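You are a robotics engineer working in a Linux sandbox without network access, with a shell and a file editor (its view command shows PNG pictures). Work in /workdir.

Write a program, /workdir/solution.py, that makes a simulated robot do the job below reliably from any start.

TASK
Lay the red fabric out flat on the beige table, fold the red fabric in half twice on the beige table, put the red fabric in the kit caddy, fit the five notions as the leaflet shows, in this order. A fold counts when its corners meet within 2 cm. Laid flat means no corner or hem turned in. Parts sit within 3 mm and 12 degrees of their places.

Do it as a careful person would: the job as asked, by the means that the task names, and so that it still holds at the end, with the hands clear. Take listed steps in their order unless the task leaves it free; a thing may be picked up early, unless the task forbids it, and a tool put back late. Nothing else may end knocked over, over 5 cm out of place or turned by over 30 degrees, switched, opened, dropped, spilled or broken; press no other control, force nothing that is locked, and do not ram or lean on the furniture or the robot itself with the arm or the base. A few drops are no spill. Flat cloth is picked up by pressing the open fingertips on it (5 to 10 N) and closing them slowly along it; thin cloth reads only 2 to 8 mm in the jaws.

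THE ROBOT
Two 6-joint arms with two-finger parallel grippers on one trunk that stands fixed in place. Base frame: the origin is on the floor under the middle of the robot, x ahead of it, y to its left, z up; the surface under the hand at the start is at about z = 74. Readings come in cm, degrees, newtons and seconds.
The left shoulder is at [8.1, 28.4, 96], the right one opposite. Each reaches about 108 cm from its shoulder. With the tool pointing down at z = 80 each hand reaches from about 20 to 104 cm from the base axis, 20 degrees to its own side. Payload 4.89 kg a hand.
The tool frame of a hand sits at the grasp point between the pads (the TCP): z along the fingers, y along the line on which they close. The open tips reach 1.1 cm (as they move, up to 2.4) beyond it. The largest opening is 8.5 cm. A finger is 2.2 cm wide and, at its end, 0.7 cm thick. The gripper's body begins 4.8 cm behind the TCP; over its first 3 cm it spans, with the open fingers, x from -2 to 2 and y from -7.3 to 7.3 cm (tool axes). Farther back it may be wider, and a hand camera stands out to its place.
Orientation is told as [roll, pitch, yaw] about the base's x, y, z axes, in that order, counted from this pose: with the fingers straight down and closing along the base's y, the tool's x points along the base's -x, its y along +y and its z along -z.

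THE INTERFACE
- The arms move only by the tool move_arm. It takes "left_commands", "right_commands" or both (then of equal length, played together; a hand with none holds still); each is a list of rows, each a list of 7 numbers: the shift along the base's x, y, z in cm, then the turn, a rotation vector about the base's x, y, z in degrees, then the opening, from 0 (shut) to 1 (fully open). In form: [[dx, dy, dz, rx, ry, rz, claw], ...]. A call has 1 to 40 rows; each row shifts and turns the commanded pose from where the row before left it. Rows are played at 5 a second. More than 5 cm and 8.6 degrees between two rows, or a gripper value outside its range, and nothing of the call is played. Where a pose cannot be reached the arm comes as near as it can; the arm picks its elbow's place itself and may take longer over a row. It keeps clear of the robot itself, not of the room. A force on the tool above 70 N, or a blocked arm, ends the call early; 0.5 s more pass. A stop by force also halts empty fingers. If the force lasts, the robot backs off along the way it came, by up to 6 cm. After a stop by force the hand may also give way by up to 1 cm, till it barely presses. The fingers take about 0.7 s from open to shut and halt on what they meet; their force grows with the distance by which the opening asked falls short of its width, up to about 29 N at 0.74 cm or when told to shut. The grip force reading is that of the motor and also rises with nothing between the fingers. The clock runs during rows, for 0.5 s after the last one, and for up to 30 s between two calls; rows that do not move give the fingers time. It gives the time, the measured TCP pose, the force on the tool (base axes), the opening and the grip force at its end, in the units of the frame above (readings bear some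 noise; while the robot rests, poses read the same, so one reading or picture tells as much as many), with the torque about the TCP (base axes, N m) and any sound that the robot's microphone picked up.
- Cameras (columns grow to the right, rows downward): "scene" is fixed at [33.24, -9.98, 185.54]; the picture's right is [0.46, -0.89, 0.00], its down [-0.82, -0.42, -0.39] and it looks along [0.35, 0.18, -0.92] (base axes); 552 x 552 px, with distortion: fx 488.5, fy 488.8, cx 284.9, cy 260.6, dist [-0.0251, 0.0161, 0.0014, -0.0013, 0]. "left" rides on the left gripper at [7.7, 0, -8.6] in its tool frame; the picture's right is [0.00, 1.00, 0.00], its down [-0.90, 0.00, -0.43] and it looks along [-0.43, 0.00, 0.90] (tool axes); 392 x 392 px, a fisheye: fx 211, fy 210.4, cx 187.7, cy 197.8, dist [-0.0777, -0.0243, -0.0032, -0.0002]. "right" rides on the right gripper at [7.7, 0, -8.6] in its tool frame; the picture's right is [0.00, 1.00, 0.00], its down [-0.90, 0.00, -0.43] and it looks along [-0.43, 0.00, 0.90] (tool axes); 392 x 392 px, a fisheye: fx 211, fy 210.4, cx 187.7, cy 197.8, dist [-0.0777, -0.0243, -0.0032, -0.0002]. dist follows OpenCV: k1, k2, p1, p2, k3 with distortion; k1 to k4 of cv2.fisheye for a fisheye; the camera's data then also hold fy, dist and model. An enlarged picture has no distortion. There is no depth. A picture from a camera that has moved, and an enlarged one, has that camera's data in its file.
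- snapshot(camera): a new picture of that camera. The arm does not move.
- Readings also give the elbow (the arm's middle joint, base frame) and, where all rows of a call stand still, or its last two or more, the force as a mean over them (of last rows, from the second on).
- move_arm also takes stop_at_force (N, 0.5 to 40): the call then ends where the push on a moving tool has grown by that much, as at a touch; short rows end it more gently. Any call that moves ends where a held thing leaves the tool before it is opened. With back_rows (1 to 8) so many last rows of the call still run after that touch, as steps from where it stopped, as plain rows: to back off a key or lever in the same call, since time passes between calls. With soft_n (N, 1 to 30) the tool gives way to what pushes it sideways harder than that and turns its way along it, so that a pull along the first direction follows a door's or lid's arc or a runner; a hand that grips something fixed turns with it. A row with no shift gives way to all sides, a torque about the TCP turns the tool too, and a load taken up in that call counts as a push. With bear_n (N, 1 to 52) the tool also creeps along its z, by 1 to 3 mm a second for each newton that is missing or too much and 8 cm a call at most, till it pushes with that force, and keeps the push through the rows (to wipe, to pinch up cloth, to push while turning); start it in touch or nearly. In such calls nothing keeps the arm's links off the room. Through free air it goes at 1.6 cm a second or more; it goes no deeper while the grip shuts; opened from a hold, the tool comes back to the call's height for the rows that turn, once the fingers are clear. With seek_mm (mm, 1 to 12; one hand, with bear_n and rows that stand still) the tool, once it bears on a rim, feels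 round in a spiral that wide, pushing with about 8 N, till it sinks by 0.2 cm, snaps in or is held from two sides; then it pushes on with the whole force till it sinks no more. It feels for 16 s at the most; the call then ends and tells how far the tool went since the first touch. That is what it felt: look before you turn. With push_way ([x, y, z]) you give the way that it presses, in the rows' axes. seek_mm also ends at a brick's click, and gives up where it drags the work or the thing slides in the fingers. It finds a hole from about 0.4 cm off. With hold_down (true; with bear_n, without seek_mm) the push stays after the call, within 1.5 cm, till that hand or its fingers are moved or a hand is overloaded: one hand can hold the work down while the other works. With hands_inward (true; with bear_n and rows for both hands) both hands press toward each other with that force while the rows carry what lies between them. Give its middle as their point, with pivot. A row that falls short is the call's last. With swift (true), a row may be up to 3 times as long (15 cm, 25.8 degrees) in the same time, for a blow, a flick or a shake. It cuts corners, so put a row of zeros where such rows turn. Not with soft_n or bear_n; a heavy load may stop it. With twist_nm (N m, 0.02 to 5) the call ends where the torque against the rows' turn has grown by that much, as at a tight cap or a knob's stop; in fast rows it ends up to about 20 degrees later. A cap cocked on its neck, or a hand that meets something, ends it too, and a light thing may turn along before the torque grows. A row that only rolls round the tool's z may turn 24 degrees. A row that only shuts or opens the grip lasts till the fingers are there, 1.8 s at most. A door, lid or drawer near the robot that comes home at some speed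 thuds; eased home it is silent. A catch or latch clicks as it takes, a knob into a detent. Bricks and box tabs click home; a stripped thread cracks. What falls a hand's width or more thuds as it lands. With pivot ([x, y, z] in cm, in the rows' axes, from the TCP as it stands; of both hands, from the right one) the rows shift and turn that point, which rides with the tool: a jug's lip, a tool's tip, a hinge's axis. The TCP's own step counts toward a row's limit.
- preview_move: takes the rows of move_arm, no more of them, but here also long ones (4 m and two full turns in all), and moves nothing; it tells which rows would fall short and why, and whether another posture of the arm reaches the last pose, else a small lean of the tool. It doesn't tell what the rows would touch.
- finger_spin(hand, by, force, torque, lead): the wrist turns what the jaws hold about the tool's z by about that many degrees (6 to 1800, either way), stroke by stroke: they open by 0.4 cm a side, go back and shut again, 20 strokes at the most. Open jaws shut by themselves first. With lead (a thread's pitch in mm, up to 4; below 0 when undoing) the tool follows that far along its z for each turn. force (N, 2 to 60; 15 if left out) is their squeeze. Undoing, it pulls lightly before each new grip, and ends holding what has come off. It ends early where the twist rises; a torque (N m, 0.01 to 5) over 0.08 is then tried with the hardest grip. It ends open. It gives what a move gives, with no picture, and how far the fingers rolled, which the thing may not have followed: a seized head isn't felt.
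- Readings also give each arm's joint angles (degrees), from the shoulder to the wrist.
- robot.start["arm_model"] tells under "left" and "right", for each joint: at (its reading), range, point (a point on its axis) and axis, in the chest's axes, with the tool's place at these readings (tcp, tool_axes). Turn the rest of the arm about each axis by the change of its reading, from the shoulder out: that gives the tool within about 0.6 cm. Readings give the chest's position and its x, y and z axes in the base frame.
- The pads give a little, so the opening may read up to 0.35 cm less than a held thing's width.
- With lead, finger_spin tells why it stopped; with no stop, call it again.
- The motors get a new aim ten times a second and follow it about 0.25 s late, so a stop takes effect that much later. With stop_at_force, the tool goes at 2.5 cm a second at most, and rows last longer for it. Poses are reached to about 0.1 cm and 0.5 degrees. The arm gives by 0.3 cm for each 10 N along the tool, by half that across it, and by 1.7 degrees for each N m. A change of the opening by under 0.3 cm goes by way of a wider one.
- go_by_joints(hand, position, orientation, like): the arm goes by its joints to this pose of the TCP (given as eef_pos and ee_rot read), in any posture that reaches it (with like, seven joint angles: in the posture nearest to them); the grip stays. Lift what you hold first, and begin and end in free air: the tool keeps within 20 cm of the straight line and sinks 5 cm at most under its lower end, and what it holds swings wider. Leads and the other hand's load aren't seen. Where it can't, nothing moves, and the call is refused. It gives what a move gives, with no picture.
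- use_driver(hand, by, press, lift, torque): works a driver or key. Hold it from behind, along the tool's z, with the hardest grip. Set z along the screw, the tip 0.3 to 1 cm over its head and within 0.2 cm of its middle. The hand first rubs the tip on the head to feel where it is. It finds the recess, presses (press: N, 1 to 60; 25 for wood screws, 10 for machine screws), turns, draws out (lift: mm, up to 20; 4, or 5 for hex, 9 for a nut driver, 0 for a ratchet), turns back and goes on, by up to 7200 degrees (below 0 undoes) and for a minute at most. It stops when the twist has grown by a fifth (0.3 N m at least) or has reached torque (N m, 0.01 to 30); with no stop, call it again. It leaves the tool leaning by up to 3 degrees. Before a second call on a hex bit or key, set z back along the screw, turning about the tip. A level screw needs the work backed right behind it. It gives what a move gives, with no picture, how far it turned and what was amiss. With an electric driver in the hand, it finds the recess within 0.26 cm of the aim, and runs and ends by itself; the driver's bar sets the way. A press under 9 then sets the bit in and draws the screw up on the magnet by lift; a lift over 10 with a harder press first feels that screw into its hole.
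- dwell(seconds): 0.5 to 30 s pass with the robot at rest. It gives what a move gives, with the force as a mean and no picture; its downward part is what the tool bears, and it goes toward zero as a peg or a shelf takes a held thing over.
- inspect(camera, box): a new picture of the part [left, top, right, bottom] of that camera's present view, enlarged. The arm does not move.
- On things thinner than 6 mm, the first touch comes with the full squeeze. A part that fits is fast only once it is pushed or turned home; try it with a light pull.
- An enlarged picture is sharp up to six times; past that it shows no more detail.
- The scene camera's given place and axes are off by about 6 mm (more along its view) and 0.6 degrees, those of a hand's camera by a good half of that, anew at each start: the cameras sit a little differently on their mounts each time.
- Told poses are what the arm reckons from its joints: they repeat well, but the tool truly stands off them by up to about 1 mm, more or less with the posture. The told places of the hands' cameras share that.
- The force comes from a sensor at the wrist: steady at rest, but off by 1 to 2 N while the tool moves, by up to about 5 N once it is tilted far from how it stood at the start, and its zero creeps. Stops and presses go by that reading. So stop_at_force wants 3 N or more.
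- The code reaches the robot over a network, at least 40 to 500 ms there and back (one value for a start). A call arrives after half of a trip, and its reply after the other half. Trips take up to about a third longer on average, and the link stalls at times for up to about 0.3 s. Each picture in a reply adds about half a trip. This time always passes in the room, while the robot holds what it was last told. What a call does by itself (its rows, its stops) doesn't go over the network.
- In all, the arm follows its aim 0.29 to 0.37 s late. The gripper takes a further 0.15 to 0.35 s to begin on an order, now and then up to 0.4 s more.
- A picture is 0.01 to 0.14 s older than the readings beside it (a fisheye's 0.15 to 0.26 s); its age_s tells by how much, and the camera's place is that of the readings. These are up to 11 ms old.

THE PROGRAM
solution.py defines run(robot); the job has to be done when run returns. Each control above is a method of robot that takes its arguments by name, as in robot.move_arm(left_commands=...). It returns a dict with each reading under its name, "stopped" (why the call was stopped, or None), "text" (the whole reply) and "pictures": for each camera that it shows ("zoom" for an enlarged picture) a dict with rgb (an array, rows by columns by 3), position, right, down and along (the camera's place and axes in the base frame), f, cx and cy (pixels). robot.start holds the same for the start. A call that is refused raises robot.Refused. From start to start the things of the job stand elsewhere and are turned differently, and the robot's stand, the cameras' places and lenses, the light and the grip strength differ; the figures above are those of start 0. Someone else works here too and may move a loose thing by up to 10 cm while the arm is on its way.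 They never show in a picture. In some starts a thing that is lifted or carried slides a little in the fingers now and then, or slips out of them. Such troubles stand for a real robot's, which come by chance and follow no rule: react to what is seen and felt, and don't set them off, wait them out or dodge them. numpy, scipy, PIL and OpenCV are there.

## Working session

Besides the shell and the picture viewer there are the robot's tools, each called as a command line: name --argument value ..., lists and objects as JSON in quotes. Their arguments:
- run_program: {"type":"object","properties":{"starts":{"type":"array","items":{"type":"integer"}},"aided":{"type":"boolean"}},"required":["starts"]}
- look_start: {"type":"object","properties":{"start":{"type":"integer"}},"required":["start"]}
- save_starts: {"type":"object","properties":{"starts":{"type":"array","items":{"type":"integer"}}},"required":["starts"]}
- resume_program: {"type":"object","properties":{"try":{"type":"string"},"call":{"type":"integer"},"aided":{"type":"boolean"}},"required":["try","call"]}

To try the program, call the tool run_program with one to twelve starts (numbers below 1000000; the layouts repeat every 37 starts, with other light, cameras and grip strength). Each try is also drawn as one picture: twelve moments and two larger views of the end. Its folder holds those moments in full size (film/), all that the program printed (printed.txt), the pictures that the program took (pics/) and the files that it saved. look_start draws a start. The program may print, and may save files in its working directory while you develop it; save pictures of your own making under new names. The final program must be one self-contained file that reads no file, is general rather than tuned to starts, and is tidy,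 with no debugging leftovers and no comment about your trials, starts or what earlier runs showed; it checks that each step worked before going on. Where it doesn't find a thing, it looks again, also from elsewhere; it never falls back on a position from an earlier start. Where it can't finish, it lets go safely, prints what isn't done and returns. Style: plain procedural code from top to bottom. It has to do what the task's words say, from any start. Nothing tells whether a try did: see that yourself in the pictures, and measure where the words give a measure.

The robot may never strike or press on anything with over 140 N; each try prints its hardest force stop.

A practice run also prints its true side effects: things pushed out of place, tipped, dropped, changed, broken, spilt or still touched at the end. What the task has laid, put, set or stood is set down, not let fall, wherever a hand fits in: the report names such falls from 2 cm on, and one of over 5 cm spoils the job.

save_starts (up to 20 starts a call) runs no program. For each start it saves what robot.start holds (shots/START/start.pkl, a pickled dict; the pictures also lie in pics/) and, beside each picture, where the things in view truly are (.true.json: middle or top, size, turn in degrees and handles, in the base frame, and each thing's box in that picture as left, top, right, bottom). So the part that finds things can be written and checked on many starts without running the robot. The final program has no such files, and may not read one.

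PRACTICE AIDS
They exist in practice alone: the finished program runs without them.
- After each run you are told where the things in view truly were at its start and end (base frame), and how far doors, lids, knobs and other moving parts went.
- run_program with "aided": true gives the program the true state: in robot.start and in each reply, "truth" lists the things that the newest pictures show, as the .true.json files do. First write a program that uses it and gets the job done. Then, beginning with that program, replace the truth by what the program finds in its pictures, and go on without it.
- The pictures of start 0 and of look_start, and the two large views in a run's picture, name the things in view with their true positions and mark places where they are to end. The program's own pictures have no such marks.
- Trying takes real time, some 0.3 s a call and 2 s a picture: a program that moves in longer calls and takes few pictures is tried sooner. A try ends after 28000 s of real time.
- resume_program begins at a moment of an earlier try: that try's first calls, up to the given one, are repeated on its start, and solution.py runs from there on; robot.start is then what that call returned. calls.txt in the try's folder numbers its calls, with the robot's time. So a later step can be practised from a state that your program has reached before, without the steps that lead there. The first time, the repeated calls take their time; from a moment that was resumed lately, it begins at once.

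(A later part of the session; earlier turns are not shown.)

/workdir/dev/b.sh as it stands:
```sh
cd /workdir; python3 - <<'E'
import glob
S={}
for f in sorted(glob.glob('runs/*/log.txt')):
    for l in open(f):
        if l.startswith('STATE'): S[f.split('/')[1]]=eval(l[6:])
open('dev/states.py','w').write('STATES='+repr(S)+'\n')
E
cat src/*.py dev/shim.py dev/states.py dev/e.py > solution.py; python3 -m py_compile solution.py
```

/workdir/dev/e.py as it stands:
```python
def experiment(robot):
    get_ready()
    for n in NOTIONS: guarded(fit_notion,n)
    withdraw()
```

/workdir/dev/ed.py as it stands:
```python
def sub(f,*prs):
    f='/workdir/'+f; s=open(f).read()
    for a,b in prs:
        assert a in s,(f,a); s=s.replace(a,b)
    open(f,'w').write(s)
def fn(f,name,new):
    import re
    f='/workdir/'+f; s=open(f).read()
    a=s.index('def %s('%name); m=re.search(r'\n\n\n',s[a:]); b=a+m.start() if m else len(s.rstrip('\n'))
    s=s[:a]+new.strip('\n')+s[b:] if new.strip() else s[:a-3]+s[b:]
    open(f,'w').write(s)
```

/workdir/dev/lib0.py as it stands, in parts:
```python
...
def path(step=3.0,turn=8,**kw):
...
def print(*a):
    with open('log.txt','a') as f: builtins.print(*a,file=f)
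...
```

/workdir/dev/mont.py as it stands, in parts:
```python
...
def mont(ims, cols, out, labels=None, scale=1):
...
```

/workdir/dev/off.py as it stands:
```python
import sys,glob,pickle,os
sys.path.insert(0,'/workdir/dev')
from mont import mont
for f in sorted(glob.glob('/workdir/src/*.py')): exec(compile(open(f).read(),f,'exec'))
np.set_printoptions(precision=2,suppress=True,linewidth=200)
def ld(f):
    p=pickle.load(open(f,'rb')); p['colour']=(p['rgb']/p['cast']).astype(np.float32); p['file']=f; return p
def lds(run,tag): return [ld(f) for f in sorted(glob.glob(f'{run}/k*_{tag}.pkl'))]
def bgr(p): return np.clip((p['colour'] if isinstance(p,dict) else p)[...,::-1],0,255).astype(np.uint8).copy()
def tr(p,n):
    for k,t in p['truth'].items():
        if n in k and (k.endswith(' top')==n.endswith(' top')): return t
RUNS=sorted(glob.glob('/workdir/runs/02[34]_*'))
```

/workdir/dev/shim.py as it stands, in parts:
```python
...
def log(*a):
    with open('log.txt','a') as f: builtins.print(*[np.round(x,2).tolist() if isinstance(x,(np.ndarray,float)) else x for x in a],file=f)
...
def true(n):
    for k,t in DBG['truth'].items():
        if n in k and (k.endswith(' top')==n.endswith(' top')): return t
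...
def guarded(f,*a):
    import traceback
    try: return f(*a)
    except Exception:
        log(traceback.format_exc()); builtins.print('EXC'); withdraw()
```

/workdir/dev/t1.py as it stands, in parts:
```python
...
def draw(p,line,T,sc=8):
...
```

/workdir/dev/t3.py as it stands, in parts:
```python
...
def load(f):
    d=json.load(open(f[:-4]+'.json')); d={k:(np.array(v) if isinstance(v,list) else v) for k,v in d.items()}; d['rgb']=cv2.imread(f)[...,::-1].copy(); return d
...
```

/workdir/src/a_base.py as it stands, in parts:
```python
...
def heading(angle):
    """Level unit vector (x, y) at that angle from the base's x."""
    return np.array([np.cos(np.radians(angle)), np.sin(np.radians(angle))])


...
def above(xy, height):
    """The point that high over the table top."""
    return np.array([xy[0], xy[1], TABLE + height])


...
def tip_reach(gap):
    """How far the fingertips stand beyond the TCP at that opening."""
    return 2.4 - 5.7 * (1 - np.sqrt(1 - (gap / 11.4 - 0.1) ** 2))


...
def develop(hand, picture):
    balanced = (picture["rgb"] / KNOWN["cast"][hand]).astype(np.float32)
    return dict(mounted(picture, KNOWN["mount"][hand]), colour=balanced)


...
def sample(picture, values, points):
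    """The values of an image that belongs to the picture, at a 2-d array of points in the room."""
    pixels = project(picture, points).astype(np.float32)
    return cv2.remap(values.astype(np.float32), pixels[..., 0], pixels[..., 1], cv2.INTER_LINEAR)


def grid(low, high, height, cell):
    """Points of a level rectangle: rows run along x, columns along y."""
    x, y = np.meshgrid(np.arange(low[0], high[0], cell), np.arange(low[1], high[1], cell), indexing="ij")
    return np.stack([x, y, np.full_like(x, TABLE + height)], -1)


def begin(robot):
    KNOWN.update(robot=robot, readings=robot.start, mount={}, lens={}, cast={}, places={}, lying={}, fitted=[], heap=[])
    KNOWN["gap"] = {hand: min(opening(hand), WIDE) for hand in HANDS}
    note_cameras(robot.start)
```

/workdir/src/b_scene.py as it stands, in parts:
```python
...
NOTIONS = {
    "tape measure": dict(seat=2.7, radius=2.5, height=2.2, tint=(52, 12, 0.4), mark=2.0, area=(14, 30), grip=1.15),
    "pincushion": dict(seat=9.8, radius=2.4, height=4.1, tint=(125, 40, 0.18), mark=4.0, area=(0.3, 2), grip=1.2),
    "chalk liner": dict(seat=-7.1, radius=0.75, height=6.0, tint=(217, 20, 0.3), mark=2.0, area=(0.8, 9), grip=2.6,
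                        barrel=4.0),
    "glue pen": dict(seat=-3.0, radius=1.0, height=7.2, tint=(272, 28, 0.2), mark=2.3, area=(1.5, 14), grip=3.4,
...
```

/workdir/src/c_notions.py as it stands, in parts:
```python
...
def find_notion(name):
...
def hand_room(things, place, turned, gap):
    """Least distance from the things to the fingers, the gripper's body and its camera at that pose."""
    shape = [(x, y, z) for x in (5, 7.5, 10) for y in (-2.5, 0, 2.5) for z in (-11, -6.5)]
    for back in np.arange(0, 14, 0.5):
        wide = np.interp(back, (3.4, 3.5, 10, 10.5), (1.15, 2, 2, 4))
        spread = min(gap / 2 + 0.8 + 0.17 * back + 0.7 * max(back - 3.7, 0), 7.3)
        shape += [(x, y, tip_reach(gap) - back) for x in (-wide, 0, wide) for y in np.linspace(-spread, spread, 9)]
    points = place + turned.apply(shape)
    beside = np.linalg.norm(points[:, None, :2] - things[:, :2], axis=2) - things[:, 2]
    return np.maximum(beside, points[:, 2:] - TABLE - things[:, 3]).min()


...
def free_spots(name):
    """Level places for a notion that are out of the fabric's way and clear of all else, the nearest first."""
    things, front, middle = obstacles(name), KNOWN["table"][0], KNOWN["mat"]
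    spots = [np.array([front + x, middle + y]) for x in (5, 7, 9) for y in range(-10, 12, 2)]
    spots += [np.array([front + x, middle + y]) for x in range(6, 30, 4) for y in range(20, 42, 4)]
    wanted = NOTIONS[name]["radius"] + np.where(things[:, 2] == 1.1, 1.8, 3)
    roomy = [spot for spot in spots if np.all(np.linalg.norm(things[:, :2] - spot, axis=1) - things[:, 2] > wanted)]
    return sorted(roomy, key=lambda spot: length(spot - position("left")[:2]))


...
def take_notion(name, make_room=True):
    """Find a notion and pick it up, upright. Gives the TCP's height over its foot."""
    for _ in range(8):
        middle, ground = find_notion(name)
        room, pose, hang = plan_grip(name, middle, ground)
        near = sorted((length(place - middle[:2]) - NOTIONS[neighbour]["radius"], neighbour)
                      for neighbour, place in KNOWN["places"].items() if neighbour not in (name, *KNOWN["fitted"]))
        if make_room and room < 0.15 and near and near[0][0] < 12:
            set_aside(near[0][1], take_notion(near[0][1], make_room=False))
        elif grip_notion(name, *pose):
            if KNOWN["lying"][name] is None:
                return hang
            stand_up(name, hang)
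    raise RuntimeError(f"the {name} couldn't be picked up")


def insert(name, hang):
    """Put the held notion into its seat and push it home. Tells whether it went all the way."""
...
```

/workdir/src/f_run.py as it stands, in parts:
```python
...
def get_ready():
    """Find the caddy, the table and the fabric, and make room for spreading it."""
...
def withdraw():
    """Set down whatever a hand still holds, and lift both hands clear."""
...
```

```bash
cd /workdir && cat > dev/t4.py <<'E'
import sys; sys.path.insert(0,'/workdir/dev')
from t3 import *
st=pickle.load(open(f'/workdir/shots/5/start.pkl','rb'))
class R: start=st
begin(R)
for n in ('065','069','075'):
    p=develop('left',dict(st['pictures']['left'],**{k:v for k,v in load(f'/workdir/runs/033_start5/pics/{n}_left.png').items() if k in('rgb','position','right','down','along')}))
    pts=np.array([[above(np.array([58.9,53.8])+1.7*heading(a),2.4) for a in range(0,360,20)]])
    print(np.median(sample(p,p['rgb'],pts)[0],0),np.median(cv2.cvtColor(sample(p,p['colour'],pts),cv2.COLOR_RGB2HSV)[0],0))
E
python3 dev/t4.py
```

```text
[254.09375 240.19629  83.41992] [ 64.39608      0.59183264 236.8756    ]
[254.64355  240.4165    80.828125] [ 63.89644      0.60168314 237.09277   ]
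[254.40625 242.42969  82.85986] [ 65.08194      0.60333174 239.07812   ]
```

```bash
cd /workdir && cat > dev/t4.py <<'E'
import sys; sys.path.insert(0,'/workdir/dev')
from t3 import *
for s in range(20):
    st=pickle.load(open(f'/workdir/shots/{s}/start.pkl','rb'))
    class R: start=st
    begin(R)
    tr=json.load(open(glob.glob(f'/workdir/shots/{s}/pics/*scene*.true.json')[0])); tr=tr if isinstance(tr,list) else tr['things']
    t=[t for t in tr if 'tape' in t['name']]; c=[t for t in tr if 'caddy' in t['name'] and 'centre' in t]
    if not t or not c: continue
    p=develop('left',st['pictures']['left'])
    pts=np.array([[np.array(t[0]['centre'])+[*(1.6*heading(a)),1.1] for a in range(0,360,20)]])
    h=cv2.cvtColor(sample(p,p['colour'],pts),cv2.COLOR_RGB2HSV)[0]
    w=grid(np.array(c[0]['centre'][:2])+(-14,-13),np.array(c[0]['centre'][:2])+(0,13),2.2,0.5); w=cv2.cvtColor(sample(p,p['colour'],w),cv2.COLOR_RGB2HSV).reshape(-1,3); w=w[w[:,1]>0.3]
    print(s,np.median(h,0).round(2),'wood',np.percentile(w[:,0],(50,95)).round() if len(w) else '',np.percentile(w[:,1],95).round(2) if len(w) else '',end=' | ')
E
python3 dev/t4.py
```

```text
0 [ 49.7    0.67 166.09] wood [34. 36.] 0.42 | 1 [ 52.44   0.62 231.91] wood [35. 36.] 0.45 | 2 [2.2696e+02 7.0000e-02 4.7690e+01] wood [35. 36.] 0.44 | 3 [ 50.27   0.72 195.46] wood [35. 36.] 0.44 | 4 [ 49.39   0.66 175.96] wood [35. 36.] 0.43 | 5 [ 68.2    0.57 246.  ] wood [36. 38.] 0.45 | 6 [ 51.24   0.65 208.68] wood [35. 36.] 0.41 | 7 [ 49.82   0.68 178.7 ] wood [35. 36.] 0.47 | 8 [ 52.54   0.68 237.24] wood [35. 36.] 0.44 | 9 [ 53.31   0.59 204.74] wood [35. 36.] 0.46 | 10 [ 49.69   0.58 183.41] wood [35. 37.] 0.44 | 11 [ 49.72   0.65 165.52] wood [35. 37.] 0.46 | 12 [ 60.81   0.53 245.08] wood [34. 37.] 0.47 | 13 [ 50.19   0.74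 214.05] wood [35. 36.] 0.46 | 14 [ 61.55   0.5  231.23] wood [36. 39.] 0.47 | 15 [ 51.93   0.66 237.48] wood [35. 36.] 0.43 | 16 [ 49.24   0.61 203.69] wood [35. 37.] 0.47 | 17 [ 49.5    0.69 184.85] wood [35. 37.] 0.45 | 18 [ 52.65   0.69 240.39] wood [35. 36.] 0.45 | 19 [ 49.12   0.59 166.43] wood [34. 36.] 0.42 | 
```

```bash
cd /workdir && python3 - <<'E'
import sys
sys.path.insert(0,'/workdir/dev')
from ed import sub,fn
sub('src/b_scene.py',('tint=(52, 12, 0.4)','tint=(60, 17, 0.35)'))
sub('src/c_notions.py',('for x in (5, 7.5, 10) for y in (-2.5, 0, 2.5) for z in (-11, -6.5)','for x in (-5, -7.5, -10) for y in (-2.5, 0, 2.5) for z in (6.5, 11)'),
('max(back - 3.7, 0)','max(back - 3.2, 0)'),('(x, y, tip_reach(gap) - back)','(x, y, back - tip_reach(gap))'),
('''    for _ in range(8):
        middle, ground = find_notion(name)''','''    for attempt in range(8):
        middle, ground = find_notion(name)'''),
('if make_room and room < 0.15 and near and near[0][0] < 12:','if make_room and attempt < 3 and room < 0.1 and near and near[0][0] < 7:'),
('np.where(things[:, 2] == 1.1, 1.8, 3)','np.where(things[:, 2] == 1.1, 1.8, 3.5)'))
open('dev/e.py','w').write('''def experiment(robot):
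    get_ready()
    line=guarded(fold_fabric)
    if line is not None: guarded(stow_packet,line)
    for n in NOTIONS: guarded(fit_notion,n)
    withdraw()
''')
open('dev/s.py','w').write(r'''import sys,glob,re,os
n=sys.argv[1] if len(sys.argv)>1 else sorted(os.listdir('/workdir/runs'))[-1][:3]
for r in sorted(glob.glob(f'/workdir/runs/{n}*')):
    out=[];last=''
    L=open(r+'/log.txt').read().split('\n')
    for i,l in enumerate(L):
        w=l.split()
        if l.startswith('TRUE'): last=re.sub(r'.*\]\] ','',l); continue
        if re.match(r'\w*(Error|Refused)',l): out.append('\n  !! '+l[:90]+' @'+','.join([x.split()[-1] for x in L[max(i-30,0):i] if x.startswith('  File') and x.split()[-1] not in('g','guarded')][-4:])+'\n  ')
        if l.startswith('real'): out.append(l)
        if not l.startswith('>'): continue
        res=l.split('-> ')[1]
        if w[1]=='pinch': out.append(w[4][0]+('+' if 'True' in res else '-'))
        elif w[1]=='hang_between_hands': out.append('H%.0f'%float(res))
        elif w[1]=='scoop': out.append('scoop'+w[2]+('+' if 'True' in res else '-'))
        elif w[1]=='get_ready': out.append('ready'+w[2])
        elif w[1]=='spread_fabric': out.append('FLAT %s %s [%s]\n  '%(w[2],w[3],' '.join(last.split()[:2]+last.split()[-2:])))
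        elif w[1]=='has_size': out.append('size%s %s %s [%s]\n  '%(w[2],res.split()[0],re.search(r'\[\[(.*?)\]',res).group(1),' '.join(x for x in last.split() if ':' not in x or float(x[3:])<15)))
        elif w[1]=='lies_in_tray': out.append('tray%s %s [%s]\n  '%(w[2],res.strip(),last))
        elif w[1] in('set_aside','stand_up'): out.append(w[1][-5:]+':'+w[4])
        elif w[1]=='sight_notion' and res.startswith('None'): out.append('?'+w[4][:3])
        elif w[1]=='insert': out.append('%s%s%s'%(w[4],'+' if 'True' in res else ' FAILED',res.split('[')[1].split(',')[0]))
    print('==',r.split('/')[-1],' '.join(out))
''')
E
bash dev/b.sh
```

```text
(no output)
```

run_program --starts '[0,3,5,7,9,13,16,19]' --aided true

```text
start 0: the program ran to its end; ended at 2022 s after 846 calls; force stops 0; side effects: none; picture: runs/034_start0/film.png
truly, at the start (base frame, cm): red fabric middle [61.5, -8.0, 76.2], its own corners [[68.5, -11.7, 77.2], [63.1, 2.4, 74.7], [61.7, -11.8, 78.9], [61.6, -22.7, 74.1]], 20% lying open; beige table top [86.5, 32.0, 74.0], turned 90.0 degrees; kit caddy top [75.3, 35.0, 75.1], turned -90.0 degrees; fabric glue pen middle [48.6, 20.8, 77.9], turned -83.0 degrees; round tape measure middle [50.8, 40.8, 75.4], turned -90.0 degrees; brass thimble middle [60.9, 12.0, 75.1], turned 162.0 degrees; pincushion middle [59.4, 59.6, 76.0], turned 153.0 degrees; chalk liner middle [64.2, 8.1, 77.0], turned -170.0 degrees; kit caddy middle [71.2, 35.0, 76.0], turned -90.0 degrees; black class mat middle [66.0, 35.0, 74.1], turned -90.0 degrees
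truly, at the end (base frame, cm): red fabric middle [71.9, 37.1, 75.5], its own corners [[65.8, 26.2, 77.2], [66.2, 25.7, 75.6], [66.3, 25.6, 76.0], [66.2, 25.4, 76.1]], 25% lying open; beige table top [86.5, 32.0, 74.0], turned 90.0 degrees; kit caddy top [73.1, 36.6, 75.1], turned -87.0 degrees; fabric glue pen middle [58.8, 32.7, 78.7], turned -79.0 degrees; round tape measure middle [58.4, 38.6, 76.2], turned -89.0 degrees; brass thimble middle [59.2, 24.7, 77.3], turned -109.0 degrees; pincushion middle [58.0, 47.1, 78.0], turned -33.0 degrees; chalk liner middle [59.0, 28.6, 78.1], turned -92.0 degrees; kit caddy middle [69.0, 36.4, 76.0], turned -87.0 degrees; black class mat middle [66.0, 35.0, 74.1], turned -90.0 degrees

start 3: the program ran to its end; ended at 1143 s after 602 calls; force stops 0; side effects: none; picture: runs/034_start3/film.png
truly, at the start (base frame, cm): red fabric middle [64.8, -15.5, 76.2], its own corners [[72.5, -21.1, 74.3], [65.8, -5.2, 74.6], [66.6, -17.5, 78.7], [63.0, -31.8, 74.1]], 21% lying open; beige table top [86.5, 22.0, 74.0], turned 90.0 degrees; kit caddy top [75.3, 25.0, 75.1], turned -90.0 degrees; fabric glue pen middle [50.3, 44.6, 75.0], turned -166.0 degrees; round tape measure middle [50.8, 30.8, 75.4], turned -90.0 degrees; brass thimble middle [52.3, 47.8, 75.1], turned 164.0 degrees; pincushion middle [50.8, 17.9, 76.3], turned -90.0 degrees; chalk liner middle [52.9, 0.9, 77.0], turned 167.0 degrees; black class mat middle [66.0, 25.0, 74.1], turned -90.0 degrees; kit caddy middle [71.2, 25.0, 76.0], turned -90.0 degrees
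truly, at the end (base frame, cm): red fabric middle [75.5, 27.0, 76.1], its own corners [[67.6, 15.9, 77.0], [71.9, 28.4, 75.1], [67.9, 16.7, 75.1], [67.5, 15.1, 75.3]], 26% lying open; beige table top [86.5, 22.0, 74.0], turned 90.0 degrees; kit caddy top [75.3, 25.0, 75.1], turned -90.0 degrees; fabric glue pen middle [60.6, 22.0, 78.7], turned 58.0 degrees; round tape measure middle [60.6, 27.7, 76.2], turned -90.0 degrees; brass thimble middle [60.6, 14.0, 77.3], turned -112.0 degrees; pincushion middle [60.6, 34.8, 77.1], turned -90.0 degrees; chalk liner middle [60.7, 17.9, 78.1], turned 167.0 degrees; black class mat middle [66.0, 25.0, 74.1], turned -90.0 degrees; kit caddy middle [71.2, 25.0, 76.0], turned -90.0 degrees

start 5: the program ran to its end; ended at 1410 s after 709 calls; force stops 0; side effects: kit fabric on the floor; picture: runs/034_start5/film.png
truly, at the start (base frame, cm): red fabric middle [72.8, 0.6, 76.4], its own corners [[78.7, -5.5, 74.7], [77.2, 11.6, 74.3], [72.8, -5.3, 79.0], [64.8, -12.8, 74.1]], 20% lying open; beige table top [96.5, 37.0, 74.0], turned 90.0 degrees; kit caddy top [85.3, 40.0, 75.1], turned -90.0 degrees; fabric glue pen middle [58.1, 21.1, 75.0], turned -176.0 degrees; round tape measure middle [58.9, 53.8, 75.4], turned -94.0 degrees; brass thimble middle [74.1, 58.0, 75.1], turned 150.0 degrees; pincushion middle [66.5, 9.0, 76.0], turned 58.0 degrees; chalk liner middle [60.4, 38.7, 77.3], turned -69.0 degrees; black class mat middle [76.0, 40.0, 74.1], turned -90.0 degrees; kit caddy middle [81.2, 40.0, 76.0], turned -90.0 degrees
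truly, at the end (base frame, cm): red fabric middle [45.3, -28.7, 1.2], its own corners [[22.9, -41.8, 1.1], [49.9, -30.9, 0.4], [65.0, -18.5, 0.1], [44.9, -28.1, 3.2]], 30% lying open; beige table top [96.5, 37.0, 74.0], turned 90.0 degrees; kit caddy top [85.2, 39.7, 75.1], turned -91.0 degrees; fabric glue pen middle [70.5, 36.9, 78.7], turned -172.0 degrees; round tape measure middle [70.6, 42.7, 76.2], turned -95.0 degrees; brass thimble middle [70.4, 28.8, 77.3], turned 159.0 degrees; pincushion middle [70.6, 49.7, 77.1], turned 33.0 degrees; chalk liner middle [70.5, 32.7, 78.1], turned -71.0 degrees; black class mat middle [76.0, 40.0, 74.1], turned -90.0 degrees; kit caddy middle [81.1, 39.7, 76.0], turned -91.0 degrees
EXC

start 7: the program ran to its end; ended at 1079 s after 605 calls; force stops 0; side effects: none; picture: runs/034_start7/film.png
truly, at the start (base frame, cm): red fabric middle [68.1, -12.9, 76.4], its own corners [[74.7, -16.6, 76.0], [67.2, -3.0, 74.8], [70.3, -15.9, 79.8], [68.1, -28.7, 74.1]], 18% lying open; beige table top [96.5, 27.0, 74.0], turned 90.0 degrees; kit caddy top [85.3, 30.0, 75.1], turned -90.0 degrees; fabric glue pen middle [61.8, 48.6, 75.0], turned 0.0 degrees; round tape measure middle [68.9, 8.6, 75.1], turned 121.0 degrees; brass thimble middle [62.5, 34.4, 75.4], turned -14.0 degrees; pincushion middle [59.9, 18.4, 76.3], turned 143.0 degrees; chalk liner middle [56.8, 30.7, 77.3], turned -24.0 degrees; black class mat middle [76.0, 30.0, 74.1], turned -90.0 degrees; kit caddy middle [81.2, 30.0, 76.0], turned -90.0 degrees
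truly, at the end (base frame, cm): red fabric middle [80.1, 24.7, 76.2], its own corners [[76.6, 16.9, 78.3], [67.8, 16.8, 76.8], [67.4, 16.7, 77.2], [77.2, 16.4, 78.5]], 29% lying open; beige table top [96.5, 27.0, 74.0], turned 90.0 degrees; kit caddy top [85.3, 29.7, 75.1], turned -89.0 degrees; fabric glue pen middle [70.7, 26.4, 78.7], turned 172.0 degrees; round tape measure middle [70.7, 32.2, 76.2], turned 123.0 degrees; brass thimble middle [70.7, 20.5, 77.5], turned -35.0 degrees; pincushion middle [70.6, 39.3, 77.1], turned 144.0 degrees; chalk liner middle [70.4, 22.4, 78.2], turned -30.0 degrees; kit caddy middle [81.1, 29.6, 76.0], turned -89.0 degrees; black class mat middle [76.0, 30.0, 74.1], turned -90.0 degrees
EXC
EXC
EXC
EXC
EXC
EXC

start 9: the program ran to its end; ended at 2323 s after 1141 calls; force stops 0; side effects: none; picture: runs/034_start9/film.png
truly, at the start (base frame, cm): red fabric middle [53.2, -10.6, 76.4], its own corners [[60.4, -14.6, 75.0], [51.5, -0.4, 75.9], [52.6, -14.9, 79.1], [56.3, -26.1, 74.5]], 19% lying open; beige table top [81.5, 27.0, 74.0], turned 90.0 degrees; kit caddy top [70.3, 30.0, 75.1], turned -90.0 degrees; fabric glue pen middle [51.5, 3.9, 77.6], turned 109.0 degrees; round tape measure middle [41.2, 40.6, 75.4], turned -107.0 degrees; brass thimble middle [49.1, 28.9, 75.4], turned -84.0 degrees; pincushion middle [43.1, 22.3, 76.3], turned -18.0 degrees; chalk liner middle [60.8, 8.2, 77.0], turned 90.0 degrees; kit caddy middle [66.2, 30.0, 76.0], turned -90.0 degrees; black class mat middle [61.0, 30.0, 74.1], turned -90.0 degrees
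truly, at the end (base frame, cm): red fabric middle [59.4, -16.9, 74.3], its own corners [[66.0, -40.1, 74.5], [65.7, 3.9, 74.1], [65.7, 5.9, 74.8], [66.7, -39.0, 74.9]], 51% lying open; beige table top [81.5, 27.0, 74.0], turned 90.0 degrees; kit caddy top [70.4, 30.0, 75.1], turned -90.0 degrees; fabric glue pen middle [55.7, 27.0, 78.7], turned 109.0 degrees; round tape measure middle [55.7, 32.6, 76.2], turned -106.0 degrees; brass thimble middle [55.8, 19.0, 77.3], turned -67.0 degrees; pincushion middle [55.7, 39.8, 77.1], turned -18.0 degrees; chalk liner middle [55.8, 22.9, 78.1], turned 89.0 degrees; black class mat middle [61.0, 30.0, 74.1], turned -90.0 degrees; kit caddy middle [66.2, 30.0, 76.0], turned -90.0 degrees
EXC

start 13: the program ran to its end; ended at 1862 s after 852 calls; force stops 0; side effects: none; picture: runs/034_start13/film.png
truly, at the start (base frame, cm): red fabric middle [56.7, -12.3, 76.4], its own corners [[63.1, -17.4, 76.3], [56.0, -0.3, 74.8], [60.0, -13.4, 79.8], [53.1, -27.8, 74.1]], 19% lying open; beige table top [81.5, 27.0, 74.0], turned 90.0 degrees; kit caddy top [70.3, 30.0, 75.1], turned -90.0 degrees; fabric glue pen middle [40.5, 33.5, 77.9], turned -2.0 degrees; round tape measure middle [45.1, 13.5, 75.3], turned 48.0 degrees; brass thimble middle [48.2, 30.8, 75.4], turned 158.0 degrees; pincushion middle [47.2, 37.1, 76.3], turned 103.0 degrees; chalk liner middle [58.3, 53.5, 77.0], turned -129.0 degrees; black class mat middle [61.0, 30.0, 74.1], turned -90.0 degrees; kit caddy middle [66.2, 30.0, 76.0], turned -90.0 degrees
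truly, at the end (base frame, cm): red fabric middle [69.8, 30.1, 75.5], its own corners [[62.5, 19.4, 75.7], [65.1, 20.5, 75.3], [63.6, 18.4, 75.1], [62.6, 20.1, 76.7]], 27% lying open; beige table top [81.5, 27.0, 74.0], turned 90.0 degrees; kit caddy top [70.5, 30.0, 75.1], turned -90.0 degrees; fabric glue pen middle [55.7, 27.0, 78.7], turned -2.0 degrees; round tape measure middle [55.8, 32.7, 76.2], turned 48.0 degrees; brass thimble middle [55.7, 19.0, 77.3], turned -164.0 degrees; pincushion middle [55.7, 39.9, 77.1], turned 148.0 degrees; chalk liner middle [55.7, 22.9, 78.1], turned -78.0 degrees; black class mat middle [61.0, 29.9, 74.1], turned -90.0 degrees; kit caddy middle [66.3, 30.0, 76.0], turned -90.0 degrees

start 16: the program ran to its end; ended at 768 s after 370 calls; force stops 0; side effects: none; picture: runs/034_start16/film.png
truly, at the start (base frame, cm): red fabric middle [83.6, -15.5, 76.2], its own corners [[88.9, -21.0, 76.0], [85.4, -6.0, 74.6], [80.5, -19.4, 79.1], [75.9, -30.0, 74.1]], 20% lying open; beige table top [101.5, 22.0, 74.0], turned 90.0 degrees; kit caddy top [90.3, 25.0, 75.1], turned -90.0 degrees; fabric glue pen middle [68.6, 48.8, 77.6], turned 111.0 degrees; round tape measure middle [65.0, 9.2, 75.3], turned -61.0 degrees; brass thimble middle [65.1, 40.6, 75.3], turned 125.0 degrees; pincushion middle [65.8, 17.9, 76.3], turned -90.0 degrees; chalk liner middle [78.6, -1.6, 77.0], turned -139.0 degrees; black class mat middle [81.0, 25.0, 74.1], turned -90.0 degrees; kit caddy middle [86.2, 25.0, 76.0], turned -90.0 degrees
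truly, at the end (base frame, cm): red fabric middle [79.7, -31.7, 75.7], its own corners [[83.8, -26.2, 74.1], [91.0, -28.7, 74.6], [81.3, -34.0, 74.5], [77.0, -32.5, 74.0]], 17% lying open; beige table top [101.5, 22.0, 74.0], turned 90.0 degrees; kit caddy top [90.4, 25.0, 75.1], turned -90.0 degrees; fabric glue pen middle [75.7, 21.9, 78.7], turned 111.0 degrees; round tape measure middle [75.7, 27.8, 76.2], turned -59.0 degrees; brass thimble middle [75.7, 14.0, 77.3], turned 103.0 degrees; pincushion middle [75.7, 34.8, 77.1], turned -90.0 degrees; chalk liner middle [75.7, 17.9, 78.1], turned -139.0 degrees; black class mat middle [81.0, 25.0, 74.1], turned -90.0 degrees; kit caddy middle [86.3, 25.0, 76.0], turned -90.0 degrees
EXC

start 19: the program ran to its end; ended at 656 s after 384 calls; force stops 0; side effects: kit fabric on the floor; picture: runs/034_start19/film.png
truly, at the start (base frame, cm): red fabric middle [67.3, -19.6, 76.2], its own corners [[74.5, -24.1, 75.7], [63.4, -9.4, 75.4], [68.3, -22.7, 78.7], [67.7, -35.6, 74.1]], 19% lying open; beige table top [86.5, 22.0, 74.0], turned 90.0 degrees; kit caddy top [75.3, 25.0, 75.1], turned -90.0 degrees; fabric glue pen middle [47.7, 25.4, 77.9], turned 9.0 degrees; round tape measure middle [59.5, 1.3, 75.1], turned -128.0 degrees; brass thimble middle [44.4, 18.9, 75.3], turned 121.0 degrees; pincushion middle [53.5, 44.7, 76.0], turned -54.0 degrees; chalk liner middle [47.9, 31.5, 77.3], turned -148.0 degrees; kit caddy middle [71.2, 25.0, 76.0], turned -90.0 degrees; black class mat middle [66.0, 25.0, 74.1], turned -90.0 degrees
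truly, at the end (base frame, cm): red fabric middle [35.2, -40.3, 1.2], its own corners [[10.5, -45.9, 0.1], [43.8, -37.1, 0.4], [50.6, -41.1, 4.6], [29.8, -48.6, 0.2]], 28% lying open; beige table top [86.5, 22.0, 74.0], turned 90.0 degrees; kit caddy top [75.4, 25.0, 75.1], turned -90.0 degrees; fabric glue pen middle [60.6, 22.1, 78.7], turned 10.0 degrees; round tape measure middle [60.6, 27.7, 76.2], turned -125.0 degrees; brass thimble middle [60.6, 14.1, 77.3], turned 112.0 degrees; pincushion middle [60.6, 34.8, 77.1], turned -54.0 degrees; chalk liner middle [60.6, 17.9, 78.1], turned -149.0 degrees; black class mat middle [66.0, 25.0, 74.1], turned -90.0 degrees; kit caddy middle [71.2, 25.0, 76.0], turned -90.0 degrees
EXC
```

```bash
cd /workdir && python3 dev/s.py
```

```text
== 034_start0 aside:chalk aside:thimble ready#100 r+ l+ H40 r+ H42 H42 l+ H49 r- r+ H40 H40 l+ H49 r+ H36 H37 r+ l+ H49 r+ H39 H39 l+ H49 r+ H38 H38 l+ H49 r+ H40 H40 l+ r+ H49 l+ H42 H42 r+ l+ H49 r+ H40 H40 FLAT #550 t1393 [30:29.7 21:29.6 0.97 75.3]
   scoop#576+ size#583 True 46.57, 15.52 [30:1.1 21:0.3 0.51 75.4]
   scoop#596+ size#604 True 23.61, 15.86 [30:1.9 21:0.4 32:1.1 01:1.9 31:1.2 02:1.6 0.26 76.2]
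   scoop#627+ tray#635 True [30:1.4 21:0.4 32:0.2 01:1.8 31:0.5 02:1.5 0.25 77.4]
   ?tap tape+1.15 pincushion FAILED4.02 ?pin pincushion FAILED1.82 aside:pincushion ?pin pincushion+1.07 chalk+1.1 glue+1.03 thimble+2.08 real 4766.87 sim 2021.9
== 034_start13 aside:tape ready#84 r- r+ l+ H49 r+ H49 l- l+ H30 l+ r+ H49 l+ H42 H42 r+ l+ H44 r+ H42 H42 r+ l+ H49 r+ H42 H42 l+ H49 r- r+ H38 H38 l+ H49 r+ H40 H40 l+ r+ H44 l+ H49 r+ H42 H42 FLAT #557 t1320 [30:29.6 21:28.8 0.99 75.5]
   scoop#584+ size#591 True 46.8, 15.53 [30:0.9 21:2.6 0.5 75.5]
   scoop#604+ size#612 True 23.8, 15.74 [30:1.5 21:2.6 32:2.7 01:3.4 31:3.3 02:1.6 0.26 76.8]
   scoop#635+ tray#643 True [30:1.2 21:2.7 32:2.5 01:2.9 31:2.9 02:1.6 0.27 77.1]
   tape+1.08 pincushion+1.04 chalk FAILED2.97 ?cha nd_up:chalk chalk+1.1 glue+0.96 thimble+2.27 real 4641.2 sim 1861.7
== 034_start16 aside:chalk aside:tape ready#96 r- r+ l- l+ H49 r+ H42 H42 l+ r+ H40 
  !! RuntimeError: a pose is out of reach @open_out,reach_long_hem,trail,move
   tape+1.11 pincushion+1.13 chalk+1.13 glue+1.14 thimble+2.16 real 1815.26 sim 767.9
== 034_start19 aside:tape ready#83 r+ l+ H49 r+ H42 H40 l+ H49 r+ H40 H41 l+ H49 r+ H39 H39 
  !! RuntimeError: the fabric wasn't found @fold_fabric,spread_fabric,smooth_fabric,look_at_fabric
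   tape+1.12 pincushion+1.04 chalk+1.14 glue+1.25 thimble+2.08 real 1803.93 sim 656.2
== 034_start3 aside:chalk ready#81 r+ l- l+ H49 r+ H40 H40 l+ H49 r+ H40 H40 l+ H49 r+ H40 H40 r+ l+ H42 FLAT #326 t678 [30:29.6 21:29.4 0.97 75.5]
   scoop#358+ size#365 True 46.49, 15.42 [30:0.7 21:0.1 0.51 75.3]
   scoop#378+ size#386 True 23.54, 15.66 [30:1.9 21:0.1 32:1.3 01:2.1 31:1.4 02:1.9 0.26 76.0]
   scoop#409+ tray#417 True [30:1.9 21:12.4 32:1.7 01:13.4 31:14.0 02:2.1 0.26 79.4]
   tape+1.11 pincushion+1.06 chalk+1.14 aside:thimble nd_up:glue glue+1.13 thimble+2.42 real 2637.59 sim 1142.5
== 034_start5 aside:pincushion nd_up:glue aside:glue ready#120 r+ l+ H49 r+ H38 H38 FLAT #210 t354 [30:29.4 21:29.4 0.98 75.2]
   scoop#226+ size#233 True 46.71, 15.44 [30:0.8 21:1.9 0.5 75.6]
   scoop#246+ size#254 False 24.53, 15.86 [30:2.0 21:1.7 32:2.2 01:2.7 31:1.4 02:2.4 0.27 76.3]
   size#254 False 24.53, 15.86 [30:2.0 21:1.7 32:2.2 01:2.7 31:1.4 02:2.4 0.27 76.3]
   size#254 False 24.53, 15.86 [30:2.0 21:1.7 32:2.2 01:2.7 31:1.4 02:2.4 0.27 76.3]
   r+ r+ l+ H49 r+ H38 H38 l+ H49 r+ H42 H40 l+ H49 r+ H42 H42 l+ r+ H47 l+ H49 r+ H42 H42 l+ H49 r+ H37 H37 
  !! RuntimeError: the fabric wasn't found @fold_fabric,spread_fabric,smooth_fabric,look_at_fabric
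   tape+1.13 pincushion+1.73 chalk+1.03 glue+1.15 thimble+2.3 real 4061.19 sim 1410.4
== 034_start7 aside:tape ready#83 r+ l+ H47 r+ H36 H36 l+ H49 r- r+ H40 H40 FLAT #220 t443 [30:29.2 21:29.2 0.97 75.3]
   scoop#237+ size#244 True 46.67, 15.58 [30:0.5 21:0.5 0.51 75.2]
   scoop#257+ size#265 True 23.78, 15.92 [30:0.9 21:0.1 32:1.9 01:1.3 31:1.9 02:1.4 0.26 75.9]
   scoop#288+ tray#296 False [30:1.1 21:0.9 32:9.5 01:8.9 31:9.5 02:8.9 0.32 78.9]
   
  !! RuntimeError: the fabric doesn't lie in the tray @stow_packet
   tape+1.2 
  !! RuntimeError: the caddy wasn't found @fit_notion,find_caddy
   pincushion+1.12 
  !! RuntimeError: the caddy wasn't found @fit_notion,find_caddy
   chalk+1.18 
  !! RuntimeError: the caddy wasn't found @fit_notion,find_caddy
   nd_up:glue glue+1.17 
  !! RuntimeError: the caddy wasn't found @fit_notion,find_caddy
   thimble FAILED2.93 aside:thimble thimble+2.27 ?thi 
  !! RuntimeError: the thimble wasn't found @fit_notion,take_notion,find_notion
   real 2571.65 sim 1078.5
== 034_start9 aside:glue aside:chalk ready#97 r+ l+ H49 r+ H42 H41 FLAT #186 t336 [30:29.6 21:29.6 0.99 74.8]
   scoop#219+ size#226 False 47.2, 15.5 [30:1.0 21:1.1 0.52 75.3]
   size#226 False 47.2, 15.5 [30:1.0 21:1.1 0.52 75.3]
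   size#226 False 47.2, 15.5 [30:1.0 21:1.1 0.52 75.3]
   r+ l+ H49 r- r+ H40 H40 FLAT #324 t618 [30:29.0 21:29.7 0.97 75.3]
   scoop#357+ size#364 False 47.29, 15.84 [30:1.0 21:0.7 0.51 75.3]
   size#364 False 47.29, 15.84 [30:1.0 21:0.7 0.51 75.3]
   size#364 False 47.29, 15.84 [30:1.0 21:0.7 0.51 75.3]
   r+ l+ H47 r+ H42 H42 l+ H49 r+ H40 H40 l+ H49 r+ H37 H38 r+ l+ H49 r+ H38 H38 FLAT #601 t1237 [30:29.5 21:29.0 0.97 75.7]
   scoop#634+ size#641 False 47.08, 15.8 [30:1.6 21:2.9 0.51 75.8]
   size#641 False 47.08, 15.8 [30:1.6 21:2.9 0.51 75.8]
   size#641 False 47.08, 15.8 [30:1.6 21:2.9 0.51 75.8]
   r+ l+ H49 r+ H40 H41 l+ H49 r+ H39 H39 l+ H49 r+ l+ H49 r+ H49 l+ H35 H35 r+ H49 l+ H40 H40 FLAT #917 t1957 [30:29.3 21:28.1 0.99 75.1]
   size#928 False 46.59, 30.56 [0.98 74.8]
   size#928 False 46.59, 30.56 [0.98 74.8]
   size#928 False 46.59, 30.56 [0.98 74.8]
   FLAT #962 t2050 [30:29.5 21:28.1 0.98 75.0]
   scoop#995+ size#1002 False 47.83, 15.85 [30:1.4 21:2.1 0.51 75.6]
   size#1002 False 47.83, 15.85 [30:1.4 21:2.1 0.51 75.6]
   size#1002 False 47.83, 15.85 [30:1.4 21:2.1 0.51 75.6]
   
  !! RuntimeError: the folds wouldn't come out even @fold_fabric
   tape+1.1 pincushion+1.09 chalk+1.09 glue+1.09 ?thi thimble+2.12 real 5517.74 sim 2323.1
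```

```bash
cd /workdir && cat dev/fab.py && python3 dev/fab.py 6 4 0 runs/034_start19 runs/034_start3
```

```text
from t1 import *
# usage: fab.py cols scale skip runglob...
cols,sc,skip=int(sys.argv[1]),float(sys.argv[2]),int(sys.argv[3])
ims=[];lab=[]
for r in sys.argv[4:]:
    for p in lds(r,'fab')[skip:]:
        T=np.array(p['known']['table']); ims.append(draw(p,p['line'],T,sc)); lab.append(r.split('start')[-1]+' #%d'%p['call'])
mont(ims,cols,'v/a.png',lab)
```

View /workdir/v/a.png

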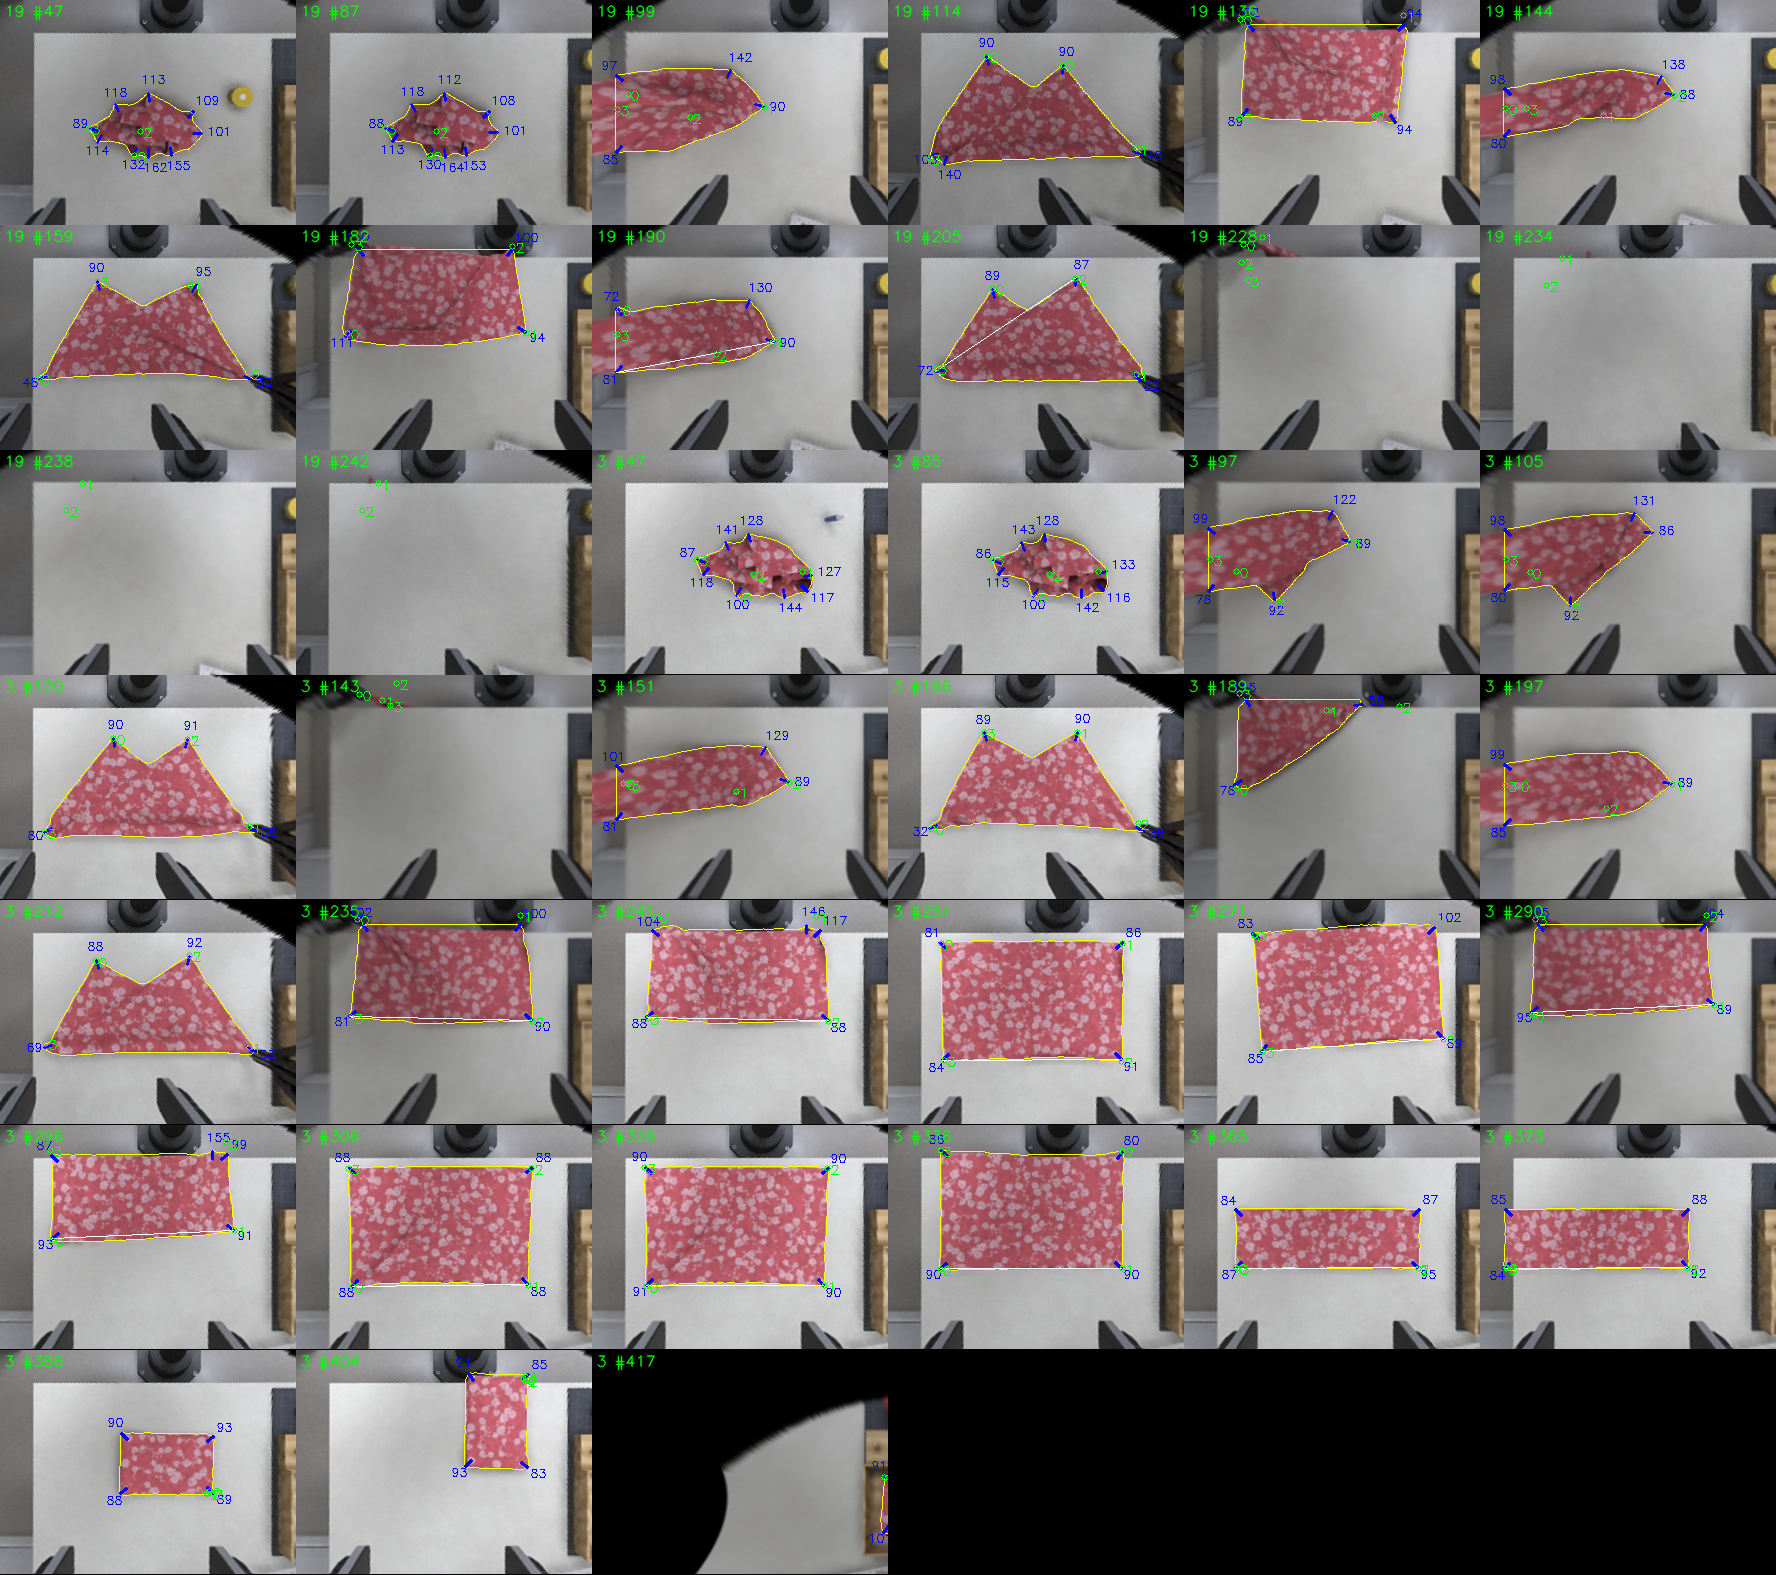

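```bash
cd /workdir && cat dev/t1.py | head -22 && cat > dev/lay.py <<'E'
from t1 import *
import re
ims=[];lab=[]
for r in sys.argv[1:]:
    L=open(r+'/log.txt').read().split('\n'); want=set(); on=False; h=0
    for l in L:
        if l.startswith('> hang_between'): on=float(l.split('-> ')[1])<43
        if l.startswith(('> pinch','> spread_fabric')): on=False
        if on and l.startswith('TRUE look#'):
            n=int(re.search(r'#(\d+)',l).group(1))
            if float(l.split()[-1])<85: want.add(n)
    for p in lds(r,'fab'):
        if p['call'] in want:
            T=np.array(p['known']['table']); ims.append(draw(p,p['line'],T,3)[:140]); lab.append(r.split('start')[-1]+' #%d'%p['call'])
print(len(ims)); mont(ims,8,'v/a.png',lab)
E
python3 dev/lay.py runs/034_start{0,5,7,9,13,16}
```

```text
from off import *
ims=[];lab=[]
def draw(p,line,T,sc=8):
    pts=grid(T-8,T+(48,66),0.3,1/sc); im=bgr(sample(p,p['colour'],pts))
    px=lambda q:tuple(int(v) for v in ((np.array(q[:2])-(T-8))*sc)[::-1])
    if line is not None:
        cv2.polylines(im,[np.array([px(q) for q in line])],True,(0,255,255),1)
        for t in tips_of(line):
            cv2.line(im,px(t['place']),px(t['place']+2*heading(t['inward'])),(255,0,0),2); cv2.putText(im,'%d'%t['angle'],px(t['place']-3*heading(t['inward'])+(0.5,-1.5)),0,0.4,(255,0,0),1)
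        KNOWN['table']=T; e=long_hem(line,1)
        if e: cv2.line(im,px(e['left']['place']),px(e['right']['place']),(255,255,255),1)
    t=tr(p,'red fabric')
    if t:
      for i,c in enumerate(t['own_corners']):
        cv2.circle(im,px(c),3,(0,255,0),1); cv2.putText(im,str(i),px(np.array(c[:2])+(1.5,0.7)),0,0.45,(0,255,0),1)
    return im
if __name__=='__main__':
  for r in RUNS:
    p=lds(r,'heap')[0]; T=np.array(tr(p,'kit caddy')['centre'][:2])-(27.6,74.85)
    line=fabric_outline(p,T-8,T+(48,66),0.3); print(r,area_of(line),cv2.contourArea(line.astype(np.float32),True),outermost_tip(line,'right'),tr(p,'red fabric')['own_corners'][3])
    ims.append(draw(p,line,T,6)); lab.append(r.split('_')[-1])
  mont(ims,4,'v/a.png',lab)
73
```

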